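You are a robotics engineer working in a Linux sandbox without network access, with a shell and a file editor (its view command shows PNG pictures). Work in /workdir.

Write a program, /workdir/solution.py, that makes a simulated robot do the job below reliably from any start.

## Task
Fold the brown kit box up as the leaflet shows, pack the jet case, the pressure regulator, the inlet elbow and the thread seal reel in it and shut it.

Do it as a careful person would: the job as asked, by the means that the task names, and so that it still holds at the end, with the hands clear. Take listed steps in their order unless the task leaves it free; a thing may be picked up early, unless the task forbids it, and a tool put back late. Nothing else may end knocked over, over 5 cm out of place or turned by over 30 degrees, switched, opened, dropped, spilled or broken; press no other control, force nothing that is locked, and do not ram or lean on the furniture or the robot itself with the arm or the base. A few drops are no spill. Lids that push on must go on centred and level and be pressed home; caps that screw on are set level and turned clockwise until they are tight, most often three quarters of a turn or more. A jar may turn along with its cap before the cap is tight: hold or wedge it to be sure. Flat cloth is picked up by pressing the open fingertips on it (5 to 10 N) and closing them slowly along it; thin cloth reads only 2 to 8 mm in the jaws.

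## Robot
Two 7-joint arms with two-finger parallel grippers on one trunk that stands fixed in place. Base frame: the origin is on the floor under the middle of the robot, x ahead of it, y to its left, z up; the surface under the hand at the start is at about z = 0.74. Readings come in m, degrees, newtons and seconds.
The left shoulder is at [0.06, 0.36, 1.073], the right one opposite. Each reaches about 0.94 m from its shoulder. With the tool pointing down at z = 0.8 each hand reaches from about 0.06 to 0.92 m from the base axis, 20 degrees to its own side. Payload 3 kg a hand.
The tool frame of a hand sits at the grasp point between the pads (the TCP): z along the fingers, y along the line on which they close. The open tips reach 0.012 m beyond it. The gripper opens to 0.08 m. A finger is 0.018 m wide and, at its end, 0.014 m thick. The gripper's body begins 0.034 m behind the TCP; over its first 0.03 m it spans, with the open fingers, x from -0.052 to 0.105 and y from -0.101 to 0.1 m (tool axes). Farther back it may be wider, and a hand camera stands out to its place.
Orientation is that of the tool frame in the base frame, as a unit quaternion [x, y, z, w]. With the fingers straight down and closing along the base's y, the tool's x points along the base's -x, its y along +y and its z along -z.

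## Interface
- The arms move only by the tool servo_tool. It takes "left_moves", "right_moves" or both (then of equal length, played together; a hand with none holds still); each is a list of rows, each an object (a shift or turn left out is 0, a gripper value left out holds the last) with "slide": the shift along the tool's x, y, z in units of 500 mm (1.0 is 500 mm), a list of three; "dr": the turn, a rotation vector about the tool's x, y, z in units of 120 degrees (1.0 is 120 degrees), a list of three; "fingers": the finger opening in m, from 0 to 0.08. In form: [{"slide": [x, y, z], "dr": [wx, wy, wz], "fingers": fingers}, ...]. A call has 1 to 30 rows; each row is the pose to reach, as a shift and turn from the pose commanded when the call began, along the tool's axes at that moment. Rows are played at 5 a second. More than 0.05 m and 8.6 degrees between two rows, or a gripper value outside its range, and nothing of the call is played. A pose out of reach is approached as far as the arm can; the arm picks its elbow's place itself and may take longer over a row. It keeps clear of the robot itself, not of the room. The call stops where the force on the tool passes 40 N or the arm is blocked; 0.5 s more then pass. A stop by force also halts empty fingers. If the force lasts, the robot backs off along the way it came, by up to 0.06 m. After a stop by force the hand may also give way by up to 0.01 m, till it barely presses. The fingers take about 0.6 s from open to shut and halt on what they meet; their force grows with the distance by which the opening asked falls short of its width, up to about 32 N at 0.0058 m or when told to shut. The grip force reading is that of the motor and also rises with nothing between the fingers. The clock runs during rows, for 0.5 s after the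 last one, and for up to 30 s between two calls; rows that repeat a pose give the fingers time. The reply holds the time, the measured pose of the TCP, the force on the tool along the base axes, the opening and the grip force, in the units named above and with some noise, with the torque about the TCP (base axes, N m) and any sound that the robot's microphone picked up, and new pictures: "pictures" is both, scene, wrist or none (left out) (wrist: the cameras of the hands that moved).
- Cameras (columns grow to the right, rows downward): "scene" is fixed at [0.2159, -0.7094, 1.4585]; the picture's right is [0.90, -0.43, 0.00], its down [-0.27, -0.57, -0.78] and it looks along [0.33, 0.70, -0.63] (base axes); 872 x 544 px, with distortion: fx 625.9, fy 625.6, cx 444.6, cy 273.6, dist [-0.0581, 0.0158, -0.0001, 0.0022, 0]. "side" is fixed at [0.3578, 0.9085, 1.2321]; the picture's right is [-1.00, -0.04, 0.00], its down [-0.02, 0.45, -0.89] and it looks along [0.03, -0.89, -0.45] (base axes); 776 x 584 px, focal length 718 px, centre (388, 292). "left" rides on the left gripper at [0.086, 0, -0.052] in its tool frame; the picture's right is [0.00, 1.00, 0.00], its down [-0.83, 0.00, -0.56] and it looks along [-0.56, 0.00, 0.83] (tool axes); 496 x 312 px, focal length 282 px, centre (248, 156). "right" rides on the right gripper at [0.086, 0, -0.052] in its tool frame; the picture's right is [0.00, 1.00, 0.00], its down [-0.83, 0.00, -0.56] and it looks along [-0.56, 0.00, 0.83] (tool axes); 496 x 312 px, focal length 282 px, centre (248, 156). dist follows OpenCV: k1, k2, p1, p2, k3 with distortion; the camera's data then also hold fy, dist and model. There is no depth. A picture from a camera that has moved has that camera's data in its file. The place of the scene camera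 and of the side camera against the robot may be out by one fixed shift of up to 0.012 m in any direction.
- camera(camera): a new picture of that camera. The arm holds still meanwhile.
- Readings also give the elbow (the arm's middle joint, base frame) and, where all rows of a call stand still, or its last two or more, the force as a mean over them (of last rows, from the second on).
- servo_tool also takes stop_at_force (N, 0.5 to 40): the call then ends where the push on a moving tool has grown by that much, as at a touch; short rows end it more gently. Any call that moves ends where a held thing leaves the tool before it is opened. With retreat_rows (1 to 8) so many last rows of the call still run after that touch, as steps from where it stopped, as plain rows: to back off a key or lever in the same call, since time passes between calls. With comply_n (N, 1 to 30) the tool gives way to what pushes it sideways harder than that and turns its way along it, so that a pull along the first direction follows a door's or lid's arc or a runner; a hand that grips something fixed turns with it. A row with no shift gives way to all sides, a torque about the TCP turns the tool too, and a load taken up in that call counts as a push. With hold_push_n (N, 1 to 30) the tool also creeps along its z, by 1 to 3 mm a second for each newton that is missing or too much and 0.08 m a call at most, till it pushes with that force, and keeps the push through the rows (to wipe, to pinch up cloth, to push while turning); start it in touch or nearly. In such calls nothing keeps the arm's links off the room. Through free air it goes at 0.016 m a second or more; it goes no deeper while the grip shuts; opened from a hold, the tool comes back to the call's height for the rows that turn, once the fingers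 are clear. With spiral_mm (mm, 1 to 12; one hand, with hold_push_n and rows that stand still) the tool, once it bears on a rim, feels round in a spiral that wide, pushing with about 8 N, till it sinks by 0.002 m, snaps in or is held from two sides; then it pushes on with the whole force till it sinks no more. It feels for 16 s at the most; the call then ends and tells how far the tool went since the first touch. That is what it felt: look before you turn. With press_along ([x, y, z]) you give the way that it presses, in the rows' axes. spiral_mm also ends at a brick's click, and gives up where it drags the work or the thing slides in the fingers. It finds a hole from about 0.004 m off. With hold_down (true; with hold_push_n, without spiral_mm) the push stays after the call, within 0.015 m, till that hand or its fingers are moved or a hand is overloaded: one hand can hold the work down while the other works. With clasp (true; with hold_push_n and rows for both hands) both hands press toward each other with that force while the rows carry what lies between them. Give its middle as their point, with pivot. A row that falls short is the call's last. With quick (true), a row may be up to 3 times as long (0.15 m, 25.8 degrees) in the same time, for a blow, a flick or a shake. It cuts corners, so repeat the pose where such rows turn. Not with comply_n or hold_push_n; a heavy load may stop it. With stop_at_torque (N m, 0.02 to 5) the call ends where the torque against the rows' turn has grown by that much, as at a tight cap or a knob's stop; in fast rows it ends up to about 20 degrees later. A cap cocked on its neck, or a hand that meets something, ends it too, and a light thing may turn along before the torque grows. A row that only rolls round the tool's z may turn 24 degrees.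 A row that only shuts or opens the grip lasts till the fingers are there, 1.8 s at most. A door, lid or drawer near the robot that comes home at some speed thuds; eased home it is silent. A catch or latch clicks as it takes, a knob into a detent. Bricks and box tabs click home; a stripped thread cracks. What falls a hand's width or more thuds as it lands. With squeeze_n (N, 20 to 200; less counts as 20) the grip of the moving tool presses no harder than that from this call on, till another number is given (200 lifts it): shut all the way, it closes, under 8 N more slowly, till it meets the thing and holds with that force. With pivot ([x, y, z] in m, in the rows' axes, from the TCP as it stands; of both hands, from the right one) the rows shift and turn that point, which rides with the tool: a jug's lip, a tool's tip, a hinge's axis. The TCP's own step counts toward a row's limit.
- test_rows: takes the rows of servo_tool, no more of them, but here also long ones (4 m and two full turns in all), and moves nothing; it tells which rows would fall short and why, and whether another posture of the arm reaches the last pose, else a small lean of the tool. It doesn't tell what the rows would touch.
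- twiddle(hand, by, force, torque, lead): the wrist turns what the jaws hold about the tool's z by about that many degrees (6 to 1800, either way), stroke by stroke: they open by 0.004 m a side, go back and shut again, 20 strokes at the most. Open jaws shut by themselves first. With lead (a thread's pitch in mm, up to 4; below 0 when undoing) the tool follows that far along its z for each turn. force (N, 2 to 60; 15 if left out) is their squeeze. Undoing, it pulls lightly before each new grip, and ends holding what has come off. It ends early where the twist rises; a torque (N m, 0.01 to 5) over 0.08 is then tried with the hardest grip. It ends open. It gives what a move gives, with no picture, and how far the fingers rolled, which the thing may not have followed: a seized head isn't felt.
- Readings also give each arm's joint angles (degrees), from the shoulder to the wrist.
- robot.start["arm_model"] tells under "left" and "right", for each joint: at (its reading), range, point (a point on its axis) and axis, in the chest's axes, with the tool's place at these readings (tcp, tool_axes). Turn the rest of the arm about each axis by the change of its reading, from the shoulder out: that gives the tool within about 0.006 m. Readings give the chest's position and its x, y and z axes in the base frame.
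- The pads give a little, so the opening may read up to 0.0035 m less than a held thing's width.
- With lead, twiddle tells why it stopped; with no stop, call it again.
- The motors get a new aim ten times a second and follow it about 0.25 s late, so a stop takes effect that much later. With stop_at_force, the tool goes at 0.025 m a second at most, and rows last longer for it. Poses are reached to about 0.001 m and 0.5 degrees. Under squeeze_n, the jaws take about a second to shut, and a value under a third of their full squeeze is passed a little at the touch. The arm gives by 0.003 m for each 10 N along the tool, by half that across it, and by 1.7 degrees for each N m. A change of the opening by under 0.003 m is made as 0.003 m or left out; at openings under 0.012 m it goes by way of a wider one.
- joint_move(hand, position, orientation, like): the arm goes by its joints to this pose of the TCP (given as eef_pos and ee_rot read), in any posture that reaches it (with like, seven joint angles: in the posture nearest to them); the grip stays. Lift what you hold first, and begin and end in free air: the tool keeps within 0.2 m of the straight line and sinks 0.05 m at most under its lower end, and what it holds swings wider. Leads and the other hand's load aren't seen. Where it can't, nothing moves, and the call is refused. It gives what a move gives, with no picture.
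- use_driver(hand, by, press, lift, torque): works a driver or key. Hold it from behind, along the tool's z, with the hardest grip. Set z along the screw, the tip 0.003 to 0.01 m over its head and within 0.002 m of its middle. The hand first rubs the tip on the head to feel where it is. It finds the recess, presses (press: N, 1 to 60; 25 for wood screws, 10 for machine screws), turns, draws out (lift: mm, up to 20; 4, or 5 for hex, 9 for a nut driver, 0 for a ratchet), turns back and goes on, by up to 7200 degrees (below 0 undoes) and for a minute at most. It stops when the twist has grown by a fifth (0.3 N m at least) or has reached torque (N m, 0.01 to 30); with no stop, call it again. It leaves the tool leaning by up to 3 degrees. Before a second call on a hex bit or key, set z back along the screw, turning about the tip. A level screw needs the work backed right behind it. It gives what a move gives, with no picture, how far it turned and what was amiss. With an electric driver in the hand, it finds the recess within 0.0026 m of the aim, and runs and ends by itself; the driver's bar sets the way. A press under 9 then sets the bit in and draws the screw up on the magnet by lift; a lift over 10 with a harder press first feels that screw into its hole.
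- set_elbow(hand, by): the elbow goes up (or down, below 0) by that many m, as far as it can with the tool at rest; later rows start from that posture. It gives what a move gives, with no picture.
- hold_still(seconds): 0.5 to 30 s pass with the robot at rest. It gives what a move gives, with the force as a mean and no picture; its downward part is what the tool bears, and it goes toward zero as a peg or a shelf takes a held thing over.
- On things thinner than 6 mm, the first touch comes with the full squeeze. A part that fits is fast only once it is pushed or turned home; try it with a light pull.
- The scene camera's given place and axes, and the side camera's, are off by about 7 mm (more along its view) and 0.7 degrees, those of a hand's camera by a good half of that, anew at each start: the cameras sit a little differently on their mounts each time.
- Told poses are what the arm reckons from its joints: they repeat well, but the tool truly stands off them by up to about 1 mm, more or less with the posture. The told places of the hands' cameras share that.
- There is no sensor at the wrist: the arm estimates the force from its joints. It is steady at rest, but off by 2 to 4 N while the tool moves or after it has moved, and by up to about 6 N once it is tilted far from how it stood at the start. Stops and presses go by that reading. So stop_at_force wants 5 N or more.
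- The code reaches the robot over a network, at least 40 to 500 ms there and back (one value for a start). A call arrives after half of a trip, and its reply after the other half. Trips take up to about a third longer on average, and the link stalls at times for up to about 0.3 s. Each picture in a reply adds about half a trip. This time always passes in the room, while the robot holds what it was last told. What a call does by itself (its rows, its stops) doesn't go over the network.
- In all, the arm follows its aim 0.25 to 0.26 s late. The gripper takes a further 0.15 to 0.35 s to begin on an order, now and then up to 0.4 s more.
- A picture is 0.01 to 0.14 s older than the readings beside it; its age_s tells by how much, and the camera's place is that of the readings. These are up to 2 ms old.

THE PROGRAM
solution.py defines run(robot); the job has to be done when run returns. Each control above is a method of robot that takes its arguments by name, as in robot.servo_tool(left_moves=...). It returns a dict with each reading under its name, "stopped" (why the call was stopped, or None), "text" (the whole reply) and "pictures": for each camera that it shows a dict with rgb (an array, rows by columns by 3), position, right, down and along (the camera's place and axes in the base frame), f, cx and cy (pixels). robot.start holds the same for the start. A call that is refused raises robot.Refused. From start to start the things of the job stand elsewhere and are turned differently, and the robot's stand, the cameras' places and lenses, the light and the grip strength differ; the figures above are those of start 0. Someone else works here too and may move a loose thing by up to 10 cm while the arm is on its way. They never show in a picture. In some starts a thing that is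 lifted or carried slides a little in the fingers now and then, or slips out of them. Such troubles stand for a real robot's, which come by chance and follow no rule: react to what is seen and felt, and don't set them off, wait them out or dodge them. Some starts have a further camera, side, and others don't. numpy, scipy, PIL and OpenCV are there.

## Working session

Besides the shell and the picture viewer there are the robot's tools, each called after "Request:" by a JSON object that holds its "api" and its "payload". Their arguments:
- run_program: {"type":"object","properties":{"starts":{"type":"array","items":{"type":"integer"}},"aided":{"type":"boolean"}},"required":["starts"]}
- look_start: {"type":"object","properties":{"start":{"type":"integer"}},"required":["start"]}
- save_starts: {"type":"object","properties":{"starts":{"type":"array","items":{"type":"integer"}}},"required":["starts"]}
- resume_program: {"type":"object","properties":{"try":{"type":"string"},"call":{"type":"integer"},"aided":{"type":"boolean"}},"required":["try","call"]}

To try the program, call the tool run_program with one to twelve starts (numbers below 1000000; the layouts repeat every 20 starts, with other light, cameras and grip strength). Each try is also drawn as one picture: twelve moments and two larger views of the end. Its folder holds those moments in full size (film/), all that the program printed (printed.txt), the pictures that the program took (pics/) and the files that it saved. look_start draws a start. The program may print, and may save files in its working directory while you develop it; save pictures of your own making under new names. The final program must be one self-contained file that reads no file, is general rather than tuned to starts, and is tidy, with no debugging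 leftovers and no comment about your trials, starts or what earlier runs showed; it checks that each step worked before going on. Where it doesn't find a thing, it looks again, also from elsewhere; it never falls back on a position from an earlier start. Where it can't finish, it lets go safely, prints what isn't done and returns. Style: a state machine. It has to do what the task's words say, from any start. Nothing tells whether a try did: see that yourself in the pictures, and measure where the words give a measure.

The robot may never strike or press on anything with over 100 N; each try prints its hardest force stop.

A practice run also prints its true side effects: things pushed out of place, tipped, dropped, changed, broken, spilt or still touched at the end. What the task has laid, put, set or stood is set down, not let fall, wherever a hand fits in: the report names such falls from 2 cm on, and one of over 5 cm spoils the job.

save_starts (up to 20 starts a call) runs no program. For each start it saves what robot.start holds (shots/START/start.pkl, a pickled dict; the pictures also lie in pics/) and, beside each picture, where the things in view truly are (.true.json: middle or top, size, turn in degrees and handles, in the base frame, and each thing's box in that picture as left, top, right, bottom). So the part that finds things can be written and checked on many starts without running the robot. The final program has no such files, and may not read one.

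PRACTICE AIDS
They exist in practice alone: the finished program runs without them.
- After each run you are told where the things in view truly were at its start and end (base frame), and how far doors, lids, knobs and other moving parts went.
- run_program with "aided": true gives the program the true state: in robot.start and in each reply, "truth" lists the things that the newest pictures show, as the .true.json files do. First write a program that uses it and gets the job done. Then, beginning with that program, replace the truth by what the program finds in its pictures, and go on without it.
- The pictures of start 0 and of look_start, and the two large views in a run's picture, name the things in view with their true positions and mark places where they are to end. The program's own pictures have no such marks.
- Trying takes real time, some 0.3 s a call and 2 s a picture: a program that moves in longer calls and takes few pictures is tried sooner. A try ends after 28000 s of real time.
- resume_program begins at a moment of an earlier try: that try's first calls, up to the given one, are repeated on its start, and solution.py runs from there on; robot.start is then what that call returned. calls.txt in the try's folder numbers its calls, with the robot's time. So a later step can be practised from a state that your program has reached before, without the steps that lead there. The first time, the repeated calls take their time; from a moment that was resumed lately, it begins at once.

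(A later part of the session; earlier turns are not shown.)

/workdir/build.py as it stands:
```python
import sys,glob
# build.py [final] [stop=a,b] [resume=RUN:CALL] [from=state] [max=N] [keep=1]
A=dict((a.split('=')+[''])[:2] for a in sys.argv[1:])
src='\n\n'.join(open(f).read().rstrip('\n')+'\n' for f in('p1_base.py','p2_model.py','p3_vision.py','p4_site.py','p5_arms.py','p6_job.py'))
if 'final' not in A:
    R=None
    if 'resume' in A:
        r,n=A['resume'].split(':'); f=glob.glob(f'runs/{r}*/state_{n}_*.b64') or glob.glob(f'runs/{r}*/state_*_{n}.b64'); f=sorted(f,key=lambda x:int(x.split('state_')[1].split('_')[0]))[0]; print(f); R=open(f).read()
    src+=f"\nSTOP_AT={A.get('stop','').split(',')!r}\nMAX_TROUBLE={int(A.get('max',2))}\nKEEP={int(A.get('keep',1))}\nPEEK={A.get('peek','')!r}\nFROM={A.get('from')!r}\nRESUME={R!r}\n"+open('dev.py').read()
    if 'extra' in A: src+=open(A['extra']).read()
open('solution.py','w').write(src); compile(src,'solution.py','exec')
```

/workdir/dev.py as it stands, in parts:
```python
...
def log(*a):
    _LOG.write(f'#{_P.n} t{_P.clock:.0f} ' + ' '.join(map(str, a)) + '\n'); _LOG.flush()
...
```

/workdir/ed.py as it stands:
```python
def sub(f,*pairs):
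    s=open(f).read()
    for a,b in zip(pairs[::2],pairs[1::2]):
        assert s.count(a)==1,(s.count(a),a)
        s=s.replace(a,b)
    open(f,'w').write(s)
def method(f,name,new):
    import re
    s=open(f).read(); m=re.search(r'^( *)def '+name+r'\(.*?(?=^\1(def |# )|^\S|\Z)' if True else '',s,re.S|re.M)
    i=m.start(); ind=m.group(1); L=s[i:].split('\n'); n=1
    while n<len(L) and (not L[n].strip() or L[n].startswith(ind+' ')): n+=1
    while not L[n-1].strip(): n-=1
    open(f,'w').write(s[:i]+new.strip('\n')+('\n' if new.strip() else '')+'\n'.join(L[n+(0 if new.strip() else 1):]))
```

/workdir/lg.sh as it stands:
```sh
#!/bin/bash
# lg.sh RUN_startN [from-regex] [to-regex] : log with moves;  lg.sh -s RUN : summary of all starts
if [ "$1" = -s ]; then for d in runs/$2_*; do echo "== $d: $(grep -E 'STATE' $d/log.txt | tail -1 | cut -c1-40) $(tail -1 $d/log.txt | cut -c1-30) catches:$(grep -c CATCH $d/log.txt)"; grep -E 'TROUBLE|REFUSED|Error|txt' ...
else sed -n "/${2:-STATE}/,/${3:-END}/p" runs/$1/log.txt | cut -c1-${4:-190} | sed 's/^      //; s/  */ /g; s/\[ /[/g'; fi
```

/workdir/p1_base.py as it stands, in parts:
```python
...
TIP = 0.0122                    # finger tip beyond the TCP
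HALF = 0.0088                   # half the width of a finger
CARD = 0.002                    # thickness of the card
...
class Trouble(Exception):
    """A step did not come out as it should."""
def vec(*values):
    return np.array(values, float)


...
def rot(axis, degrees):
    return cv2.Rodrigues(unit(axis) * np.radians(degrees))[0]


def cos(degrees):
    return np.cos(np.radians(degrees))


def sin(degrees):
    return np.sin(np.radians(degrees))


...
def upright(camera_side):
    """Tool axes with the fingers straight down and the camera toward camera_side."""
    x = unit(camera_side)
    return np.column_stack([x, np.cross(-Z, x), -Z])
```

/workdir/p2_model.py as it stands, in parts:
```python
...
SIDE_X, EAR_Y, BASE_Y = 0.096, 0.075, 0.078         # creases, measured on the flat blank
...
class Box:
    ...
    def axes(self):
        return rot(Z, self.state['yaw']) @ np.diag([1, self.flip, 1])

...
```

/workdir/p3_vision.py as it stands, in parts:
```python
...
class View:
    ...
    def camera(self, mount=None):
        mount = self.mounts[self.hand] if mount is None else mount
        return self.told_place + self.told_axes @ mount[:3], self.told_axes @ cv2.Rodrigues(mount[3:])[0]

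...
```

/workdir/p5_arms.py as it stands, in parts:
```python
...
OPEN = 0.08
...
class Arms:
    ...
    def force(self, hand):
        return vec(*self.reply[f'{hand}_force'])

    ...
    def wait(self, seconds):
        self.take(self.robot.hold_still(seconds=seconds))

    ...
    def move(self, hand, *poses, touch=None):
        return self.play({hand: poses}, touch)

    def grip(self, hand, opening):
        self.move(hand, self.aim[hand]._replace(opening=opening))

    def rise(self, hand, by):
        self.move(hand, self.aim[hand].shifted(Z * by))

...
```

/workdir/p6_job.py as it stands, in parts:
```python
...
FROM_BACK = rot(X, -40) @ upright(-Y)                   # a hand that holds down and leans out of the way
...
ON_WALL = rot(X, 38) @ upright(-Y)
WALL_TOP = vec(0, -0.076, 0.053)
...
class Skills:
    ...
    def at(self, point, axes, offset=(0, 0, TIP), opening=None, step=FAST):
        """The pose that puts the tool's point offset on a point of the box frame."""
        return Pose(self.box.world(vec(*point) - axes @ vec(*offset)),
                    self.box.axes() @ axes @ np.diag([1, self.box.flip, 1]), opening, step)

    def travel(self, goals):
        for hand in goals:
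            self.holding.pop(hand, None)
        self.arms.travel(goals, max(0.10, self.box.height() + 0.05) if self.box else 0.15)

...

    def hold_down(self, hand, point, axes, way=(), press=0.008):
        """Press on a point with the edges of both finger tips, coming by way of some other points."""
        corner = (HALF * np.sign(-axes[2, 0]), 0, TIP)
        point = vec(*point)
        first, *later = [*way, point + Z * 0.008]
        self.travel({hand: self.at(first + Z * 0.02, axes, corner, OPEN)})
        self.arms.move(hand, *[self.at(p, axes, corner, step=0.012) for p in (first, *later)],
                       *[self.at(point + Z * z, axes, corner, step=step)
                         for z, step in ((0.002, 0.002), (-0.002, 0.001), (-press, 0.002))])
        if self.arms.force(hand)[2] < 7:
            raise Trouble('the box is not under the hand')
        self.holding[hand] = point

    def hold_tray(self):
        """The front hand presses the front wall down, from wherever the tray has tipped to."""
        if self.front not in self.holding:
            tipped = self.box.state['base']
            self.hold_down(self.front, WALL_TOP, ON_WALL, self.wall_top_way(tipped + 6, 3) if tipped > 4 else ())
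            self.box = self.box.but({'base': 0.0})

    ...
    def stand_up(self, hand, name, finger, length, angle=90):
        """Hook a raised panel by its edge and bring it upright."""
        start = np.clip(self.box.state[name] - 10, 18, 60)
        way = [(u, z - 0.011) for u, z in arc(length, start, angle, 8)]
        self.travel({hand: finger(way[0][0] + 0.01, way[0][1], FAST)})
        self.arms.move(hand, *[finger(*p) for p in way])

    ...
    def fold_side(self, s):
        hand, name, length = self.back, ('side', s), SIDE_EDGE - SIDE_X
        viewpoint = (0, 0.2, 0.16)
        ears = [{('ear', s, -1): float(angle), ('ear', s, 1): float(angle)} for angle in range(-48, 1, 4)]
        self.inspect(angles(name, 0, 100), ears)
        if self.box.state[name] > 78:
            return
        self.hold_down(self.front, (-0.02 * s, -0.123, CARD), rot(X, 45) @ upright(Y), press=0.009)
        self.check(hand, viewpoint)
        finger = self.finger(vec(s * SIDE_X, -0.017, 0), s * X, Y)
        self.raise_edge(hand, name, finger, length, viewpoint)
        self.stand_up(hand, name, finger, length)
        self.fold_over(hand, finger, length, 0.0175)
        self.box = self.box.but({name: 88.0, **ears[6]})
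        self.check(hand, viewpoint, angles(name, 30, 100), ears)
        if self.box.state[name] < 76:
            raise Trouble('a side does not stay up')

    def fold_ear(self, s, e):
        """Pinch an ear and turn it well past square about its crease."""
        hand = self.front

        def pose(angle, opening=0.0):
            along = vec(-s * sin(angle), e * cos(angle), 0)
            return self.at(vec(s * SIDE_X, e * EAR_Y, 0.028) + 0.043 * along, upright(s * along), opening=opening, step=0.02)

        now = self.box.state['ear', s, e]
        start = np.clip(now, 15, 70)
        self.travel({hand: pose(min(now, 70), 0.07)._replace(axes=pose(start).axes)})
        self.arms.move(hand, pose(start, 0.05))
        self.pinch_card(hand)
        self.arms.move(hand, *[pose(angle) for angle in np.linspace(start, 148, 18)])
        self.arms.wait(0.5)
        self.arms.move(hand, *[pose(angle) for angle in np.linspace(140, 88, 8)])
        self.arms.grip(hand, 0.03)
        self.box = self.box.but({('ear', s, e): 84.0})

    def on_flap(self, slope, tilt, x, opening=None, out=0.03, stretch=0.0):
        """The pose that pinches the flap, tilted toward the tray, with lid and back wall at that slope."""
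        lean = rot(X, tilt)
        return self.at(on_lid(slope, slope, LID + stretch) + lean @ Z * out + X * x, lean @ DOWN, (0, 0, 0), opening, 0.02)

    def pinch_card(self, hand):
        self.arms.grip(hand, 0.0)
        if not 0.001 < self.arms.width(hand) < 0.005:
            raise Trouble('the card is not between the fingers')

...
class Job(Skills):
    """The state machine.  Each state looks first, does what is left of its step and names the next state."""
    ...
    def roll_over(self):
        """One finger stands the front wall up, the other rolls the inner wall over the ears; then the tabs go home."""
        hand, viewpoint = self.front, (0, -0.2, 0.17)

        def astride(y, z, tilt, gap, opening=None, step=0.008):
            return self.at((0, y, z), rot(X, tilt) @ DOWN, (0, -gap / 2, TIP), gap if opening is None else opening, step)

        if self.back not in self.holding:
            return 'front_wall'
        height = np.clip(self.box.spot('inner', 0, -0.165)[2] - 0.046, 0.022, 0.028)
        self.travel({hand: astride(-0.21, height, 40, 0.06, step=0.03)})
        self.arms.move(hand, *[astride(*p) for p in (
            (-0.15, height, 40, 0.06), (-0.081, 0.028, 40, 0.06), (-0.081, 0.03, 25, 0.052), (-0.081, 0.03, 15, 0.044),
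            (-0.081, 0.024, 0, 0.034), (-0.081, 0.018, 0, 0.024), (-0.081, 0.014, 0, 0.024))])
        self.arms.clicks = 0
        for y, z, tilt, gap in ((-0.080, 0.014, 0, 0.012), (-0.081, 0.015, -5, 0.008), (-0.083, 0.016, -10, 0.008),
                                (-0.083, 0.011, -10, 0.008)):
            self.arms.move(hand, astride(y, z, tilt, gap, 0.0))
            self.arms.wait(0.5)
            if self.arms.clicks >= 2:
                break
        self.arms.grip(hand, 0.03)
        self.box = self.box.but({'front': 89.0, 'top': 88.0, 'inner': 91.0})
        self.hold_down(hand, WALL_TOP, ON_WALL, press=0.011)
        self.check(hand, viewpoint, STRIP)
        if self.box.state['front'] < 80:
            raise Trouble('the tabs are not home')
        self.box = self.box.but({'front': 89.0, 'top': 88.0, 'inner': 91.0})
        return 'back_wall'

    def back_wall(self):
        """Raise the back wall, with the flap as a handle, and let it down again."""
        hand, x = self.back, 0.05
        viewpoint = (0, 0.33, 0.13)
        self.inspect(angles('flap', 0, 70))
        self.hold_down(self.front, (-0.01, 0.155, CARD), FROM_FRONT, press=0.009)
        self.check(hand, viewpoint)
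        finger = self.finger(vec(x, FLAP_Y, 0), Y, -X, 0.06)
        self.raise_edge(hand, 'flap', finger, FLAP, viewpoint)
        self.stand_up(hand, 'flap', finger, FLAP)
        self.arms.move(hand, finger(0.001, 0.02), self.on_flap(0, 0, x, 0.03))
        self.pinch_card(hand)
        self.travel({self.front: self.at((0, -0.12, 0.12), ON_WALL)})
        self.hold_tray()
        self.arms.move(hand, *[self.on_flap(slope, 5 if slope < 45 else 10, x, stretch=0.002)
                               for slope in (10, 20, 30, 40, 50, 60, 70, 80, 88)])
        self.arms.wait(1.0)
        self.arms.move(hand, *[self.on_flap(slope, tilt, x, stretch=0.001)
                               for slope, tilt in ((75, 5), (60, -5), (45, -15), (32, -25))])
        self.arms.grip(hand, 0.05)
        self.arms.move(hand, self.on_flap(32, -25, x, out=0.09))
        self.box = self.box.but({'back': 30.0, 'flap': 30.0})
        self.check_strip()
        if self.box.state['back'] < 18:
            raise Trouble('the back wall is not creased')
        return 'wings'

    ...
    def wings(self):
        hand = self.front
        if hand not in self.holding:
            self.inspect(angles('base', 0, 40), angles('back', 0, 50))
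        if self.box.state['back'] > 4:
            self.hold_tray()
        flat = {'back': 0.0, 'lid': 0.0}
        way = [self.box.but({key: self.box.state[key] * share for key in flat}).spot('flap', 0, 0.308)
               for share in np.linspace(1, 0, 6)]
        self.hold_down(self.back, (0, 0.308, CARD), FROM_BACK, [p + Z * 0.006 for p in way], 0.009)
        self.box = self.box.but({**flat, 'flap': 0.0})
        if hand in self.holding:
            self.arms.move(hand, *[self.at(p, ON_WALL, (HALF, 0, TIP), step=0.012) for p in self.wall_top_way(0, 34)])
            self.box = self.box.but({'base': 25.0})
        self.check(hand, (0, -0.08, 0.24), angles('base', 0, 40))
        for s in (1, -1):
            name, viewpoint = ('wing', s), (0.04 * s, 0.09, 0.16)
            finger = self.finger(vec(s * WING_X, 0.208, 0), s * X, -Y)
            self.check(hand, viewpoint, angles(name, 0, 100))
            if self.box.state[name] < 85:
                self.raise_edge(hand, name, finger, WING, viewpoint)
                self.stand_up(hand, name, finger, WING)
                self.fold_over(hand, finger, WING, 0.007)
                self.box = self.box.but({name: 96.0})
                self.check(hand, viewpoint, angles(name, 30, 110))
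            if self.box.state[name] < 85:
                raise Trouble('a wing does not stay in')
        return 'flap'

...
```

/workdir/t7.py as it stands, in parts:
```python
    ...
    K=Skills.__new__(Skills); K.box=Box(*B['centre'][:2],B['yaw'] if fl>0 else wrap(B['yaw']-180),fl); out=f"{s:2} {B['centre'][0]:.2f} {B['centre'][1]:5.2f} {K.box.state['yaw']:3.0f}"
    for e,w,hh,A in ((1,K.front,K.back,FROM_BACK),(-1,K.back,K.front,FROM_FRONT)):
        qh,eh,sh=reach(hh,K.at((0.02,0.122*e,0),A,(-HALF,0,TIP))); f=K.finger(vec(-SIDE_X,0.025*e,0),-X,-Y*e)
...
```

```bash
cd /workdir && python3 - <<'E'
from ed import *
method('p6_job.py','hold_down','''
    def hold_down(self, hand, point, axes, way=(), push=26):
        """Press on a point with the edges of both finger tips, coming by way of some other points."""
        corner = (HALF * np.sign(-axes[2, 0]), 0, TIP)
        point = vec(*point)
        first, *later = [*way, point + Z * 0.008]
        self.travel({hand: self.at(first + Z * 0.02, axes, corner, OPEN)})
        depth = 0.005
        self.arms.move(hand, *[self.at(p, axes, corner, step=0.012) for p in (first, *later)],
                       *[self.at(point + Z * z, axes, corner, step=step)
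                         for z, step in ((0.002, 0.002), (-0.002, 0.001), (-depth, 0.002))])
        while self.arms.force(hand)[2] < push - 2.5 and depth < 0.013:
            depth += min((push - self.arms.force(hand)[2]) / 3000, 0.004)
            self.arms.move(hand, self.at(point - Z * depth, axes, corner, step=0.002))
        if self.arms.force(hand)[2] < push / 2:
            raise Trouble('the box is not under the hand')
        self.holding[hand] = point
''')
sub('p6_job.py',"rot(X, 45) @ upright(Y), press=0.009)","rot(X, 45) @ upright(Y))",
"self.hold_down(hand, WALL_TOP, ON_WALL, press=0.011)","self.hold_tray()",
"FROM_FRONT, press=0.009)","FROM_FRONT)",
"for p in way], 0.009)","for p in way])",
"""        self.pinch_card(hand)
        self.travel({self.front: self.at((0, -0.12, 0.12), ON_WALL)})
        self.hold_tray()
        self.arms.move(hand, *[self.on_flap(slope, 5 if slope < 45 else 10, x, stretch=0.002)
                               for slope in (10, 20, 30, 40, 50, 60, 70, 80, 88)])
        self.arms.wait(1.0)
        self.arms.move(hand, *[self.on_flap(slope, tilt, x, stretch=0.001)
                               for slope, tilt in ((75, 5), (60, -5), (45, -15), (32, -25))])
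        self.arms.grip(hand, 0.05)
        self.arms.move(hand, self.on_flap(32, -25, x, out=0.09))
""","""        self.pinch_card(hand)
        # Holding the flap open spares the lid's crease, so that it is the back wall's that gives.
        self.arms.move(hand, self.on_flap(0, -22, x))
        self.travel({self.front: self.at((0, -0.12, 0.12), ON_WALL)})
        self.hold_tray()
        way = [self.on_flap(slope, np.interp(slope, (24, 80), (-24, 10)), x, stretch=np.interp(slope, (30, 60), (0.002, 0)))
               for slope in range(8, 89, 8)]
        self.arms.move(hand, *way)
        self.arms.wait(1.0)
        self.arms.move(hand, *way[-2:2:-1])
        self.arms.grip(hand, 0.05)
""")
E
python3 build.py resume=047_start3:215 peek=back_wall,wings,flap,shut,verify max=0; cat > sh.sh <<'E'
#!/bin/bash
# compact log: sh.sh RUN from to
./lg.sh "$1" "$2" "$3" 400 | sed -E 's/ S[fn]=[^ ]+//g; s/ E[fn][FB]=[^ ]+//g; s/ (top|inner|front)=[^ ]+//g; s/ q\[[^]]*\]//; s/(-?[0-9]+)\.[0-9]? /\1 /g; s/(-?[0-9]+)\.[0-9]?\]/\1]/g' | cut -c1-${4:-200}
E
chmod +x sh.sh
```

```text
runs/047_start3/state_215_roll_over.b64
```

Request:
{"api": "resume_program", "payload": {"try": "047_start3", "call": 215, "aided": true}}

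```text
start 3: the program ran to its end; ended at 631 s after 161 calls; force stops 1, the hardest at 40 N; side effects: kit box roll is still touched; kit tape is still touched; picture: runs/053_start3/film.png
truly, at the start (base frame, m): brown kit box middle [0.452, -0.16, 0.741], turned -12.0 degrees; jet case middle [0.412, -0.441, 0.75], turned -152.0 degrees; brown kit box inside top [0.452, -0.159, 0.742], turned -12.0 degrees; pressure regulator middle [0.648, -0.521, 0.751], turned -42.0 degrees; inlet elbow middle [0.393, 0.168, 0.75], turned 80.0 degrees; thread seal reel middle [0.458, 0.314, 0.749], turned 142.0 degrees; brown kit box lid middle [0.494, 0.038, 0.741], turned to 0.0 degrees (shut 90.0, open 0.0); brown kit box right lid wing middle [0.604, 0.018, 0.741], turned to 0.0 degrees (shut 90.0, open 0.0); brown kit box lid flap middle [0.513, 0.131, 0.741], turned to 0.0 degrees (shut 90.0, open 0.0); brown kit box back wall middle [0.473, -0.059, 0.741], turned to -0.0 degrees (shut 90.0, open 0.0); brown kit box left lid wing middle [0.385, 0.064, 0.741], turned to 0.0 degrees (shut 90.0, open 0.0); brown kit box right back ear middle [0.592, -0.085, 0.741], turned to 0.0 degrees (shut 90.0, open 0.0); leaflet middle [0.754, -0.083, 0.873], turned -87.0 degrees; brown kit box inner wall middle [0.419, -0.316, 0.741], turned to -0.0 degrees (shut 90.0, open 0.0); brown kit box left back ear middle [0.354, -0.034, 0.741], turned to 0.0 degrees (shut 90.0, open 0.0); brown kit box wall top middle [0.424, -0.289, 0.741], turned to -0.0 degrees (shut 90.0, open 0.0)
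truly, at the end (base frame, m): brown kit box middle [0.447, -0.039, 0.742], turned 1.0 degrees; jet case middle [0.412, -0.441, 0.75], turned -152.0 degrees; pressure regulator middle [0.648, -0.521, 0.751], turned -42.0 degrees; inlet elbow middle [0.569, 0.39, 0.75], turned 90.0 degrees; brown kit box wall top middle [0.449, -0.114, 0.792], turned to 82.5 degrees (shut 90.0, open 0.0); brown kit box inner wall middle [0.448, -0.111, 0.768], turned to 96.6 degrees (shut 90.0, open 0.0); brown kit box front wall middle [0.449, -0.117, 0.767], turned to 89.5 degrees (shut 90.0, open 0.0); brown kit box left front ear middle [0.381, -0.116, 0.767], turned to 89.6 degrees (shut 90.0, open 0.0); brown kit box lid flap middle [0.44, 0.258, 0.752], turned to 10.9 degrees (shut 90.0, open 0.0); brown kit box right side middle [0.543, -0.036, 0.767], turned to 88.9 degrees (shut 90.0, open 0.0); brown kit box left side middle [0.35, -0.041, 0.767], turned to 88.9 degrees (shut 90.0, open 0.0); brown kit box right back ear middle [0.514, 0.043, 0.768], turned to 79.3 degrees (shut 90.0, open 0.0); brown kit box left back ear middle [0.375, 0.04, 0.768], turned to 79.0 degrees (shut 90.0, open 0.0); brown kit box lid middle [0.442, 0.164, 0.744], turned to 3.1 degrees (shut 90.0, open 0.0); brown kit box right lid wing middle [0.531, 0.168, 0.764], turned to 97.5 degrees (shut 90.0, open 0.0); brown kit box left lid wing middle [0.352, 0.164, 0.764], turned to 97.2 degrees (shut 90.0, open 0.0)
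truly, parts that move: brown kit box lid turns from 90 (shut) to 0 (open) degrees: 0 at the start, -5.2 to 76 on the way, 3.1 at the end; brown kit box right lid wing turns from 90 (shut) to 0 (open) degrees: 0 at the start, 0 to 171.7 on the way, 97.5 at the end; brown kit box lid flap turns from 90 (shut) to 0 (open) degrees: 0 at the start, -5.6 to 90.8 on the way, 10.9 at the end; brown kit box back wall turns from 90 (shut) to 0 (open) degrees: -0 at the start, -1.6 to 0.5 on the way, -1.6 at the end; brown kit box left lid wing turns from 90 (shut) to 0 (open) degrees: 0 at the start, 0 to 171.1 on the way, 97.2 at the end; brown kit box right back ear turns from 90 (shut) to 0 (open) degrees: 0 at the start, 0 to 80.1 on the way, 79.3 at the end; brown kit box inner wall turns from 90 (shut) to 0 (open) degrees: -0 at the start, -0 to 109.5 on the way, 96.6 at the end; brown kit box left back ear turns from 90 (shut) to 0 (open) degrees: 0 at the start, 0 to 80 on the way, 79 at the end
stopped by harness ['flap']
```

```bash
cd /workdir && ./sh.sh 053_start3 'txt.*click' 'STATE back'; ./lg.sh 053_start3 'LF=90' 'STATE wings' | cut -c1-170;  ./sh.sh 053_start3 'STATE wings' 'fit'; cat runs/038_start13/printed.txt | cut -c1-200; cat runs/037_start13/printed.txt | cut -c1-200 | tail -20
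```

```text
#224 t373 txt ['heard: click, click']
#226 t376 s r [0 -74 29] F[-1 2 -1] w29.6
#227 t380 s r [0 -76 96] F[-2 -0 1] w80.0
#228 t383 s r [0 -76 68] F[-2 -0 14] w80.0
#229 t384 s r [0 -76 68 ] F[-3 -0 23] w80.0
#230 t385 s r [0 -76 68 ] F[-6 0 27 ] w80.0
#231 t388 s r [0 -200 183 ] F[-0 2 -0] w0.0
#232 t388 fit n164 sh0.000 (0.437,-0.048,0.9) err(0.5,-1.0,-0.1) tilt0
#232 t388 STATE back_wall
#271 t456 s l [50.9 276.8 31.8] F[1.6 2.2 1.2] w2.2 q[18 22 0 146 2 12 16] LF=90
#272 t457 s l [51.1 287.8 29.9] F[-0.1 1.2 5.8] w2.2 q[-31 29 40 147 25 8 -19] LF=68
#273 t461 s r [-3.5 -54.8 120.4] F[-1.8 -0.3 -1.6] w80.0 q[34 8 -4 147 84 34 -72]
#274 t464 s r [0.1 -128.2 129.9] F[0.4 2.3 0.8] w80.0 q[27 3 -8 152 75 38 -138]
#275 t465 s r [0.2 -75.8 96.6] F[-1.9 -0.5 0.2] w80.0 q[31 11 -4 147 86 34 -142]
#276 t468 s r [0.3 -76.6 68.2] F[-5.4 -1.5 15.4] w80.0 q[34 16 -7 145 91 35 -148]
#277 t469 s r [0.4 -76.5 68.1] F[-7.6 -1.6 24.3] w80.0 q[34 16 -7 145 91 36 -148]
#278 t474 s l [51.2 79.4 229.1] F[2.2 2.5 0.3] w2.1 q[-17 16 59 122 -25 60 57] B[0.436, -0.042, 0.756]1.0 IW=97 LF=-5 L=76
#280 t479 s l [51.2 257.8 136.2] F[2.3 1. 4.2] w2.2 q[-41 8 57 149 30 24 -11] B[0.436, -0.04, 0.746]1.0 LF=31 L=39
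#281 t480 s l [50.7 257.3 135.7] F[1. 0.8 2.8] w50.6 q[-41 8 57 149 30 24 -11] B[0.436, -0.04, 0.749]0.0 LF=22 L=34
#282 t484 s l [0.9 310.1 252.4] F[0.6 0.5 0.5] w0.0 q[-27 -29 42 153 25 52 -94]
#283 t486 t l [1.2 310.4 252.1] F[0.9 0.6 0.2] w0.0 q[-8 -23 23 154 12 48 -84]
#283 t486 txt ['left hand out of reach, approached as far as the arm can: row 1']
#285 t486 fit n156 sh0.028 (0.436,-0.042,0.3) err(-1.1,-2.4,0.3) tilt6 front=86/90 top=88/82 inner=91/97 back=32/-0 lid=3/33 flap=30/22 Sf=86/89 EfF=84 EfB=83/80 Sn=88/89
#285 t486 STATE wings
#285 t486 STATE wings
#286 t490 s l [0 276 223] F[0 1 2] w79.5
#287 t493 s l [0 255 183] F[2 0 3] w79.5
#288 t499 s l [1 309 17] F[-1 0 20] w79 LF=6 L=-5
#289 t500 s l [1 309 16] F[-2 -0 27] w79.5
#290 t503 s r [0 -20 145] F[-0 -0 -0] w80 B[0.436, -0.041, 0.742]0 LF=-0 L=1
#291 t505 s r [0 -80 252] F[-0 1 -0] w0.0
#293 t505 fit n251 sh0.000 (0.436,-0.042,0.3) err(-0.1,-1.3,0.3) tilt0
[121.1, 31.3, -103.6, 156.3, 47.8, 42.7, -3.1] [36.2, 25.4, 6.5, 110.1, -3.8, 44.6, 23.7]
[124.7, 36.4, -104.3, 146.7, 45.3, 53.6, 7.5]
 home [-7.4, -11.2, 27.2, 149.5, 8.0, 40.8, 34.0] None
  r err [-0.1  0.5  9.2] 0.2 F [-7.2 -2.  24.2] w 0.08
  l err [-0.  -0.3 -0. ] 0.1 F [ 1.2 -1.4 -1.1] w 0.0597
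#9 s t307 ([0.56, -0.033, 0.741], 21.0, 0) IW=91 LBE=85 LS=90 LW=98 RBE=84 RS=90 RW=89
  l err [0.3 3.9 0.8] 0.5 F [1.6 7.8 2.5] w 0.0612
#12 s t313 ([0.56, -0.033, 0.741], 20.0, 0) FL=40 IW=91 LBE=85 LS=90 LW=98 RBE=84 RS=90 RW=89
  l err [0.3 0.9 2.5] 0.6 F [2.3 5.1 7.1] w 0.0605
#14 75 t314 ([0.56, -0.033, 0.741], 20.0, 0) FL=73 IW=91 LBE=85 LS=90 LW=98 RBE=84 RS=90 RW=89
#16 let t316 ([0.56, -0.033, 0.741], 20.0, 0) FL=34 IW=91 LBE=85 LS=90 LW=98 RBE=84 RS=90 RW=89
  l err [-0.6  0.7 -0.1] 0.2 F [2.7 2.9 0.9] w 0.0601
#18 hook t319 ([0.56, -0.033, 0.741], 21.0, 0) FL=88 IW=91 LBE=85 LS=90 LW=98 RBE=84 RS=90 RW=89
  l err [-1.3 -0.4 -0.2] 0.3 F [-1.1 -2.6  3. ] w 0.0023
#21 pinch t322 ([0.56, -0.032, 0.741], 21.0, 0) FL=89 IW=91 LBE=85 LS=90 LW=98 RBE=84 RS=90 RW=89
 home [10.4, 14.4, 8.6, 118.5, -2.7, 47.3, -90.7] None
  r err [ 0.  -0.3  8. ] 0.2 F [-6.6 -0.2 22.7] w 0.08
  l err [-0.1  0.3 -0.7] 0.4 F [6.1 0.1 1. ] w 0.0023
#30 88 t341 ([0.564, -0.031, 0.743], 22.0, 1) BW=78 FL=9 FW=90 IW=91 LID=12 LS=90 LW=98 RS=90 RW=89 WT=88
  l err [-0.2  0.2 -0.1] 0.3 F [ 3.7 -2.2 -1. ] w 0.0023
#34 30 t345 ([0.564, -0.031, 0.742], 21.0, 0) FL=104 FW=90 IW=91 LBE=85 LID=3 LS=90 LW=98 RS=90 RW=89 WT=88
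#39 rel t350 ([0.564, -0.031, 0.741], 21.0, 0) FL=56 FW=90 IW=91 LBE=85 LID=2 LS=90 RBE=84 RS=90 RW=89 WT=88
#41 under t355 ([0.565, -0.031, 0.742], 21.0, 1) FL=56 FW=89 IW=91 LBE=85 LID=2 LS=90 LW=98 RS=90 RW=89 WT=88
  l err [-0.7  0.1 -0.8] 0.2 F [ 0.7  0.6 -0.7] w 0.0698
#44 50 t358 ([0.565, -0.031, 0.743], 21.0, 1) BW=46 FL=56 FW=90 IW=91 LID=3 LS=90 LW=98 RS=89 RW=89 WT=88
  l err [-0.9  0.2 -0.7] 0.2 F [-0.2 -0.   0.5] w 0.0698
#47 90 t361 ([0.565, -0.031, 0.743], 21.0, 2) BW=86 FL=56 FW=90 IW=91 LBE=89 LID=8 LW=98 RBE=89 RW=89 WT=88
  l err [-0.2  0.4 -0.6] 0.2 F [0.9 0.9 0.2] w 0.0698
#50 130 t363 ([0.565, -0.031, 0.746], 21.0, 3) BW=90 FL=56 FW=90 IW=91 LBE=90 LID=39 LW=98 RBE=90 RW=89 WT=88
  l err [-0.5 -1.1 -1.4] 0.2 F [0.6 1.  0.3] w 0.0698
#55 156 t367 ([0.607, -0.143, 0.741], 21.0, 0) BW=52 FL=55 FW=89 IW=91 LBE=87 LID=18 LS=90 LW=98 RS=89 RW=89 WT=88
  l err [1.8 6.5 5.9] 1.6 F [ 1.2 21.3 15.9] w 0.0636
#14 60 t316 ([0.56, -0.035, 0.741], 20.0, 0) FL=48 IW=91 LBE=85 LS=90 LW=98 RBE=84 RS=90 RW=89
  l err [-0.3 -0.2 -1.1] 0.2 F [ 0.1  1.  -0.8] w 0.0
#17 pinch t318 ([0.556, -0.044, 0.741], 17.0, 0) FL=14 IW=91 LBE=85 LS=90 LW=98 RBE=84 RS=90 RW=89
 home [10.5, 14.4, 8.5, 118.4, -2.9, 47.3, -90.3] None
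  r err [-0.1  0.5  3.2] 0.7 F [-1.1  1.2  9.1] w 0.08
  l err [-0.6 -0.4 -0.9] 0.2 F [ 1.5  0.2 -0.5] w 0.0
#26 88 t338 ([0.556, -0.043, 0.743], 17.0, 1) BW=-1 FW=90 IW=91 LBE=85 LS=90 RBE=84 RS=90 RW=89 WT=88
  l err [-0.6 -0.4 -0.5] 0.2 F [ 3.1 -2.   0.2] w 0.0
#30 30 t342 ([0.556, -0.044, 0.742], 17.0, 1) FL=17 FW=90 IW=91 LS=90 LW=98 RBE=84 RS=90 RW=89 WT=88
#35 rel t347 ([0.556, -0.044, 0.742], 17.0, 1) BW=-1 FL=17 FW=90 IW=91 LBE=85 LS=90 RBE=84 RS=90 RW=89 WT=88
#37 under t352 ([0.556, -0.046, 0.742], 17.0, 0) FL=17 FW=90 IW=91 LS=90 LW=98 RBE=84 RS=90 RW=89 WT=88
  l err [-0.3 -0.  -0.4] 0.1 F [ 0.4 -0.7  0. ] w 0.0702
#40 50 t355 ([0.556, -0.046, 0.741], 17.0, 0) FL=17 FW=90 IW=91 LS=90 LW=98 RBE=84 RS=90 RW=89 WT=88
  l err [-0.1 -0.3 -0.8] 0.1 F [-1.2  0.3  1.3] w 0.0702
#43 90 t358 ([0.556, -0.047, 0.741], 17.0, 0) FW=89 IW=91 LBE=85 LS=90 LW=98 RBE=84 RS=90 WT=88
  l err [-0.8  0.  -1.1] 0.2 F [0.9 1.7 0.4] w 0.0702
#46 130 t360 ([0.556, -0.047, 0.741], 17.0, 0) FW=89 IW=91 LBE=85 LS=90 RBE=84 RS=90 RW=89 WT=88
  l err [-0.3 -0.1 -1.5] 0.3 F [0.3 0.3 0.2] w 0.0702
#51 156 t364 ([0.556, -0.047, 0.741], 17.0, 0) FW=89 IW=91 LBE=85 LS=90 LW=98 RBE=84 RS=90 RW=89 WT=88
```

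```bash
cd /workdir && ./sh.sh 047_start3 'STATE ears' 'STATE front' 170 | head -60; cat f2.py; grep -h "E=" runs/018_start13/printed.txt | cut -c1-200 | head -20
```

```text
#127 t202 STATE ears
#128 t206 s l [-0 246 161] F[0 -1 -0] w80.0
#128 t206 s r [-19 -151 154] F[-0 1 -2] w79.7
#129 t208 s l [-18 279 171] F[0 -0 1] w80.0
#129 t208 s r [-19 -160 172 ] F[-1 1 -2] w79.7
#131 t208 fit n383 sh0.001 (0.433,-0.050,0.7) err(-0.6,-0.8,-0.3) tilt0
#132 t214 s l [-3 270 119] F[-0 2 2] w80.0
#133 t216 s l [1 265 45] F[0 1 3] w80.0
#134 t219 s l [1 265 16] F[-5 -0 30] w80.0
#135 t221 s r [112 -114 40] F[-0 1 0] w69.8
#136 t223 s r [84 -116 41] F[-0 1 -1] w49 RFE=-9
#137 t224 s r [85 -116 40] F[0 0 -0] w2 RFE=15
#138 t228 s r [60 -50 40] F[-1 4 -0] w2 RFE=124
#139 t229 s r [73 -37 41] F[-2 2 3 ] w2 RFE=148
#141 t232 s r [52 -76 40] F[-1 3 1] w2 RFE=88
#142 t234 s r [53 -76 41 ] F[-1 2 -0] w30 RFE=79
#143 t238 s r [-118 -112 40] F[-1 0 1] w70.1
#144 t239 s r [-85 -116 40] F[-1 2 -0] w50 LFE=-10
#145 t240 s r [-84 -117 40] F[0 2 1] w2 LFE=15
#146 t244 s r [-60 -49 40] F[1 4 -0] w2 LFE=125
#147 t245 s r [-73 -37 41] F[3 6 -0] w2 LFE=148
#149 t248 s r [-52 -76 41 ] F[1 6 1] w2 LFE=88
#150 t250 s r [-52 -76 40] F[-1 2 0] w30 LFE=79
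#151 t254 s r [113 113 40] F[-1 0 -0] w70.1
#152 t255 s r [85 115 40] F[0 2 -0] w50 RBE=-10 RS=92
#153 t256 s r [84 116 41] F[0 2 -0] w2 RBE=15
#154 t260 s r [60 51 41 ] F[-0 5 1] w2 RBE=125
#155 t261 s r [72 39 41] F[-0 2 0] w1 RBE=148
#157 t264 s r [53 76 41] F[-0 3 -0] w2 RBE=88
#158 t266 s r [52 76 41] F[-0 1 -1] w30 RBE=79
#159 t270 s r [-117 112 40] F[-0 1 1] w70.1
#160 t271 s r [-85 116 41] F[-2 2 -0] w50 LBE=-12
#161 t272 s r [-84 116 40] F[-1 2 -0] w2 LBE=15
#162 t276 s r [-60 51 41] F[0 4 0 ] w2 LBE=125
#163 t277 s r [-73 39 41] F[1 6 -0] w2 LBE=147 BW=-2
#165 t281 s r [-52 76 40] F[1 0 -0] w2 LBE=88
#166 t282 s r [-53 76 40] F[0 -1 -0] w30 LBE=79
#166 t282 STATE ears
#167 t287 s l [-14 276 153] F[0 1 0] w80.0
#167 t287 s r [-28 -98 154] F[0 1 -0] w80.0
#168 t289 s l [-18 280 172] F[-0 0 1] w80.0
#168 t289 s r [-19 -160 172] F[-1 1 0] w80.0
#170 t289 fit n356 sh0.002 (0.434,-0.050,0.8) err(-0.8,-0.6,-0.2) tilt0
#170 t289 STATE front_wall
DOWN=frame(-Z,-X)
def ear(b,h,sx,sy,top=155,g=0.004):
    def P(e,z=0.028,g=g,st=0.02,rho=0.043):
        d=V(-sx*cs(e)[1],sy*cs(e)[0],0)
        return b.at(V(sx*0.096,sy*0.075,z)+rho*d,frame(-Z,d*sx))+(g,st)
    b.go(h,P(-10,0.1,0.06,0.04),P(-10,0.06,0.06,0.04)); b.sync(h)
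    b.go(h,P(-10,g=0.06)); b.go(h,P(-5)); b.see('grip',(h,))
    b.go(h,*[P(e) for e in np.linspace(0,90,7)],log=True); b.see('e90',(h,))
    b.go(h,*[P(e) for e in np.linspace(90,top-10,5)],log=True); b.see('e',(h,))
    b.go(h,P(top),log=True); b.see('e',(h,))
    b.r.hold_still(seconds=1.0); b.n+=1
    b.go(h,*[P(e) for e in np.linspace(top,88,5)]); b.go(h,P(88,g=0.03)); b.go(h,P(88,0.1,0.03)); b.see('rel',(h,))
def run(robot):
    b=Bot(robot); b.see('start',upd=True)
    b.go('right',b.at((0,-0.16,0.12),frame(-Z,-Y)))
    RL=rot(X,-40)@frame(-Z,-Y)
    hold(b,'left',(0,0.122,0.002),RL,(-0.0088,0,TIP),0.007)
    ear(b,'right',1,-1); ear(b,'right',-1,-1,165)
    b.see('front ears',upd=True)
    b.by('left',[0,0,0.08]); b.go('left',b.at((0,0.25,0.15),DOWN))
    b.go('right',b.at((0,-0.13,0.1),rot(X,40)@frame(-Z,Y)))
    hold(b,'right',(0,-0.122,0.002),rot(X,40)@frame(-Z,Y),(-0.0088,0,TIP),0.007)
    ear(b,'left',1,1,160,0.0); ear(b,'left',-1,1,160,0.006)
    b.by('right',[0,0,0.08]); b.go('left',b.at((0,0.25,0.15),DOWN)); b.go('right',b.at((0,-0.2,0.12),DOWN))
    b.see('ears',('scene','side'),upd=True)
#1 start t68 ([0.57, -0.045, 0.741], 11.0, 0) LBE=-33 LFE=-33 LS=89 RBE=-24 RS=89
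#8 grip t80 ([0.57, -0.045, 0.741], 11.0, 0) LBE=-33 RBE=-24 RFE=-5 RS=90
#10 e90 t83 ([0.57, -0.045, 0.741], 11.0, 0) LBE=-33 RBE=-24 RFE=89 RS=89
#12 e t86 ([0.57, -0.046, 0.741], 10.0, 0) LBE=-33 LID=1 RBE=-24 RFE=143 RS=85
#14 e t87 ([0.57, -0.046, 0.741], 10.0, 0) LBE=-33 LID=1 RBE=-24 RFE=150 RS=84
#19 rel t94 ([0.57, -0.046, 0.741], 10.0, 0) LBE=-33 RBE=-24 RFE=84 RS=85
#23 grip t100 ([0.57, -0.046, 0.741], 10.0, 0) LBE=-33 LFE=-4 LS=89 RBE=-24
#25 e90 t103 ([0.573, -0.044, 0.741], 11.0, 0) LBE=-33 LFE=88 LS=90 RBE=-24 RFE=84
#27 e t108 ([0.57, -0.042, 0.742], 12.0, 0) BW=-2 LBE=-31 LFE=149 LID=1 LS=82 RBE=-24
#29 e t109 ([0.553, -0.032, 0.741], 20.0, 0) LBE=-31 LFE=149 LS=82 RBE=-32 RS=83
#34 rel t116 ([0.554, -0.035, 0.741], 20.0, 0) LBE=-31 LFE=86 LS=88 RBE=-27 RS=80
#35 front ears t116 ([0.554, -0.035, 0.741], 20.0, 0) LBE=-31 LFE=86 LS=88 RBE=-27 RS=80
#44 grip t133 ([0.554, -0.035, 0.741], 20.0, 0) LFE=86 RBE=-4 RFE=84 RS=90 WT=1
#46 e90 t136 ([0.554, -0.035, 0.741], 20.0, 0) LFE=86 RBE=90 RFE=84 RS=90 WT=1
#48 e t138 ([0.553, -0.035, 0.741], 20.0, 0) LFE=86 LS=88 RBE=148 RFE=84 RS=89 WT=1
#50 e t140 ([0.555, -0.036, 0.741], 20.0, 0) LFE=86 LS=88 RBE=149 RFE=84 RS=85 WT=1
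#55 rel t147 ([0.554, -0.035, 0.741], 20.0, 0) LFE=86 LS=88 RBE=84 RFE=84 RS=89 WT=2
#59 grip t153 ([0.554, -0.036, 0.741], 20.0, 0) LBE=-6 LFE=86 LS=88 RFE=84 WT=2
#61 e90 t156 ([0.554, -0.036, 0.741], 20.0, 0) LBE=88 LFE=86 LS=90 RBE=84 RFE=84 WT=2
#63 e t159 ([0.555, -0.035, 0.741], 20.0, 0) LBE=145 LFE=86 LS=84 RBE=84 RFE=84 RS=89 WT=2
```

```bash
cd /workdir; cat > x1.py <<'E'
def _fe(self,s,e,rho,z,top,holds):
    hand=self.front
    def pose(angle, opening=0.0):
        along = vec(-s * sin(angle), e * cos(angle), 0)
        return self.at(vec(s * SIDE_X, e * EAR_Y, z) + rho * along, upright(s * along), opening=opening, step=0.02)
    for hold in holds:
        self.travel({hand: pose(80,0.04)})
        self.pinch_card(hand)
        self.arms.move(hand, *[pose(a) for a in np.linspace(80, top, 10)])
        self.arms.wait(hold)
        self.arms.move(hand, *[pose(a) for a in np.linspace(top-8, 95, 8)])
        self.arms.grip(hand, 0.03); log('held',hold)
        self.arms.rise(hand,0.03)
_bw=Job.back_wall
def _b(self):
    self.hold_down(self.back, (0, 0.265, CARD), FROM_BACK); _P.camera(camera='scene'); _P.camera(camera='left')
    _fe(self,1,1,0.043,0.028,148,(3,10))
    _fe(self,-1,1,0.051,0.033,156,(3,10))
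    return _bw(self)
Job.back_wall=_b
E
python3 build.py resume=047_start3:215 peek=back_wall,wings,flap,shut,verify max=0 extra=x1.py stop=wings
```

```text
runs/047_start3/state_215_roll_over.b64
```

Request:
{"api": "resume_program", "payload": {"try": "047_start3", "call": 215, "aided": true}}

```text
start 3: the program ran to its end; ended at 570 s after 104 calls; force stops 0; side effects: kit box roll is still touched; picture: runs/054_start3/film.png
truly, at the start (base frame, m): brown kit box middle [0.452, -0.16, 0.741], turned -12.0 degrees; jet case middle [0.412, -0.441, 0.75], turned -152.0 degrees; brown kit box inside top [0.452, -0.159, 0.742], turned -12.0 degrees; pressure regulator middle [0.648, -0.521, 0.751], turned -42.0 degrees; inlet elbow middle [0.393, 0.168, 0.75], turned 80.0 degrees; thread seal reel middle [0.458, 0.314, 0.749], turned 142.0 degrees; brown kit box lid middle [0.494, 0.038, 0.741], turned to 0.0 degrees (shut 90.0, open 0.0); brown kit box right lid wing middle [0.604, 0.018, 0.741], turned to 0.0 degrees (shut 90.0, open 0.0); brown kit box lid flap middle [0.513, 0.131, 0.741], turned to 0.0 degrees (shut 90.0, open 0.0); brown kit box back wall middle [0.473, -0.059, 0.741], turned to -0.0 degrees (shut 90.0, open 0.0); brown kit box left lid wing middle [0.385, 0.064, 0.741], turned to 0.0 degrees (shut 90.0, open 0.0); brown kit box right back ear middle [0.592, -0.085, 0.741], turned to 0.0 degrees (shut 90.0, open 0.0); leaflet middle [0.754, -0.083, 0.873], turned -87.0 degrees; brown kit box inner wall middle [0.419, -0.316, 0.741], turned to -0.0 degrees (shut 90.0, open 0.0); brown kit box left back ear middle [0.354, -0.034, 0.741], turned to 0.0 degrees (shut 90.0, open 0.0); brown kit box wall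 top middle [0.424, -0.289, 0.741], turned to -0.0 degrees (shut 90.0, open 0.0)
truly, at the end (base frame, m): brown kit box middle [0.436, -0.048, 0.741], turned 0.0 degrees; jet case middle [0.412, -0.441, 0.75], turned -152.0 degrees; pressure regulator middle [0.648, -0.521, 0.751], turned -42.0 degrees; brown kit box wall top middle [0.436, -0.124, 0.792], turned to 83.8 degrees (shut 90.0, open 0.0); brown kit box inner wall middle [0.436, -0.12, 0.767], turned to 95.3 degrees (shut 90.0, open 0.0); brown kit box front wall middle [0.436, -0.127, 0.767], turned to 89.9 degrees (shut 90.0, open 0.0); brown kit box left front ear middle [0.369, -0.124, 0.766], turned to 89.6 degrees (shut 90.0, open 0.0); brown kit box right side middle [0.532, -0.048, 0.767], turned to 90.2 degrees (shut 90.0, open 0.0); brown kit box left side middle [0.339, -0.049, 0.767], turned to 90.3 degrees (shut 90.0, open 0.0); brown kit box lid flap middle [0.434, 0.21, 0.859], turned to 37.2 degrees (shut 90.0, open 0.0); brown kit box left back ear middle [0.367, 0.025, 0.766], turned to 93.3 degrees (shut 90.0, open 0.0); brown kit box right back ear middle [0.504, 0.028, 0.766], turned to 87.1 degrees (shut 90.0, open 0.0); brown kit box back wall middle [0.435, 0.052, 0.754], turned to 30.1 degrees (shut 90.0, open 0.0); brown kit box lid middle [0.435, 0.137, 0.803], turned to -0.3 degrees (shut 90.0, open 0.0); brown kit box left lid wing middle [0.323, 0.14, 0.805], turned to 0.4 degrees (shut 90.0, open 0.0); brown kit box right lid wing middle [0.546, 0.141, 0.805], turned to 0.4 degrees (shut 90.0, open 0.0)
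truly, parts that move: brown kit box lid turns from 90 (shut) to 0 (open) degrees: 0 at the start, -0.3 to 10.2 on the way, -0.3 at the end; brown kit box right lid wing turns from 90 (shut) to 0 (open) degrees: 0 at the start, 0 to 0.4 on the way, 0.4 at the end; brown kit box lid flap turns from 90 (shut) to 0 (open) degrees: 0 at the start, 0 to 91.1 on the way, 37.2 at the end; brown kit box back wall turns from 90 (shut) to 0 (open) degrees: -0 at the start, -2.6 to 80.6 on the way, 30.1 at the end; brown kit box left lid wing turns from 90 (shut) to 0 (open) degrees: 0 at the start, 0 to 0.4 on the way, 0.4 at the end; brown kit box right back ear turns from 90 (shut) to 0 (open) degrees: 0 at the start, 0 to 147.6 on the way, 87.1 at the end; brown kit box inner wall turns from 90 (shut) to 0 (open) degrees: -0 at the start, -0 to 108.6 on the way, 95.3 at the end; brown kit box left back ear turns from 90 (shut) to 0 (open) degrees: 0 at the start, 0 to 156 on the way, 93.3 at the end
stopped by harness []
```

```bash
cd /workdir && ./sh.sh 054_start3 'STATE back' END 150 | grep -E "=|held|txt|STATE"; cat runs/054_start3/calls.txt | sed -n '240,262p' | tr '\n' ';'
```

```text
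#264 t469 STATE back_wall
#283 t500 s l [51 287 13] F[2 20 7] w62 BW=-0
#286 t506 s l [49 295 61] F[1 -0 1] w60 LF=12
#289 t509 fit n140 sh0.000 (0.436,-0.049,0.5) err(-0.3,-0.5,-0.5) tilt0 flap=10/12
#297 t525 s l [49 295 61] F[0 -0 0] w59 LF=32
#300 t529 fit n134 sh0.000 (0.435,-0.049,0.3) err(-0.8,0.0,0.3) tilt0 flap=30/32
#302 t536 s l [49 246 45] F[0 3 1] w60 LF=91
#303 t538 s l [50 276 30] F[0 2 0 ] w30 LF=68
#304 t539 s l [50 276 30] F[2 3 0] w2 LF=90
#305 t540 s l [50 287 29] F[0 2 5] w2 LF=68
#312 t558 s l [49 79 228] F[-0 2 1] w2 LF=10 L=10 BW=80
#314 t563 s l [50 257 134] F[-0 1 1] w2 LF=39 L=0
#316 t569 s l [0 309 252] F[-0 -1 0] w0 BW=30
#317 t570 txt ['left hand out of reach, approached as far as the arm can: row 1']
#319 t570 fit n290 sh0.000 (0.435,-0.047,0.3) err(-0.6,0.8,0.3) tilt0 back=32/30 lid=-2/-0 flap=25/37
#319 t570 STATE wings
240 405.9 s hold_still;241 408.2 s servo_tool;242 409.4 s servo_tool;243 410.2 s servo_tool;244 412.3 s servo_tool;245 413.5 s servo_tool;246 416.2 s servo_tool;247 426.8 s hold_still;248 429.1 s servo_tool;249 430.3 s servo_tool;250 431.1 s servo_tool;251 433.2 s servo_tool;252 434.4 s servo_tool;253 438.8 s servo_tool;254 442.4 s hold_still;255 444.8 s servo_tool;256 446.0 s servo_tool;257 446.9 s servo_tool;258 448.7 s servo_tool;259 449.9 s servo_tool;260 454.5 s servo_tool;261 465.1 s hold_still;262 467.3 s servo_tool;
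```

```bash
cd /workdir && ./sh.sh 054_start3 '#232' '#264' 150 | grep -E "E=|held|txt|STATE"; ./lg.sh 054_start3 '#304' END | cut -c1-150
```

```text
#239 t402 s r [72 42 42] F[-1 9 0] w1 RBE=148 BW=-3
#241 t408 s r [53 72 41] F[-1 3 2] w2 RBE=96
#242 t409 s r [53 71 40] F[-1 1 0] w30 RBE=86
#242 t409 held 3
#245 t414 s r [54 83 40] F[-0 5 -0] w2 RBE=81
#246 t416 s r [72 42 41] F[-4 8 1] w2 RBE=146
#248 t429 s r [53 71 40] F[0 3 0] w2 RBE=96
#249 t430 s r [53 70 40] F[-0 2 0] w30 RBE=87
#249 t430 held 10
#252 t434 s r [-45 84 45] F[0 3 0] w1 LBE=81
#253 t439 s r [-75 28 45] F[-1 6 0] w1 LBE=156
#255 t445 s r [-44 70 45] F[-1 2 2] w1 LBE=96
#256 t446 s r [-44 69 45] F[-1 0 1] w29 LBE=90
#256 t446 held 3
#259 t450 s r [-45 84 45] F[-1 4 0] w1 LBE=81
#260 t454 s r [-75 28 45] F[0 5 1] w1 LBE=156
#262 t467 s r [-45 70 45] F[-0 4 0] w1 LBE=96
#263 t468 s r [-44 69 45] F[-1 -0 0] w29 LBE=93
#263 t468 held 10
#304 t539 s l [50.4 276.5 30.9] F[2.1 3.8 0.8] w2.2 q[18 22 -1 146 2 12 16] LF=90
#305 t540 s l [50.4 287.4 29.1] F[0.5 2. 5.3] w2.2 q[-31 30 41 147 24 8 -18] LF=68
#306 t544 s r [-3.7 -54.8 119.9] F[-1.6 0.7 -1.6] w79.5 q[44 8 -15 148 86 35 -73]
#307 t547 s r [1.1 -128.3 130.1] F[0.3 -0.1 0. ] w79.5 q[37 3 -18 152 75 38 -138]
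#308 t548 s r [1. -77.2 96.3] F[-0.9 -1.2 -0.1] w79.5 q[46 12 -19 147 87 37 -143]
#309 t551 s r [1. -77.1 68.2] F[-4. -1. 15.2] w79.7 q[45 17 -18 145 92 38 -148]
#310 t552 s r [1.1 -76.7 68.1] F[-5.3 -0.6 23.4] w79.7 q[45 17 -18 145 92 38 -148]
#311 t553 s r [1.1 -76.5 67.9] F[-6.7 -0.8 27.7] w79.7 q[44 17 -18 145 93 39 -148]
#312 t558 s l [49.9 79.6 228.7] F[-0.5 2. 1.5] w2.1 q[-17 17 60 121 -26 60 57] LF=10 L=10 BW=80
#314 t563 s l [50.2 257.3 134.5] F[-0.3 1.2 1.3] w2.2 q[-44 9 60 149 29 23 -10] LF=39 L=0
#315 t565 s l [49.5 257.5 135.5] F[0.6 1.8 1.5] w50.2 q[-44 8 60 149 29 24 -10]
#316 t569 s l [0.1 309.8 252.2] F[-0.8 -1. 0.8] w0.0 q[-29 -29 44 153 26 52 -95] BW=30
#317 t570 t l [0.2 310. 252. ] F[0.1 -1.2 0.7] w0.0 q[-12 -24 28 154 15 49 -86]
#317 t570 txt ['left hand out of reach, approached as far as the arm can: row 1']
#319 t570 fit n290 sh0.000 (0.435,-0.047,0.3) err(-0.6,0.8,0.3) tilt0 front=86/90 top=88/84 inner=91/95 back=32/30 lid=-2/-0 flap=25/37 Sf=91/90 EfF=8
#319 t570 STATE wings
#319 t570 END
```

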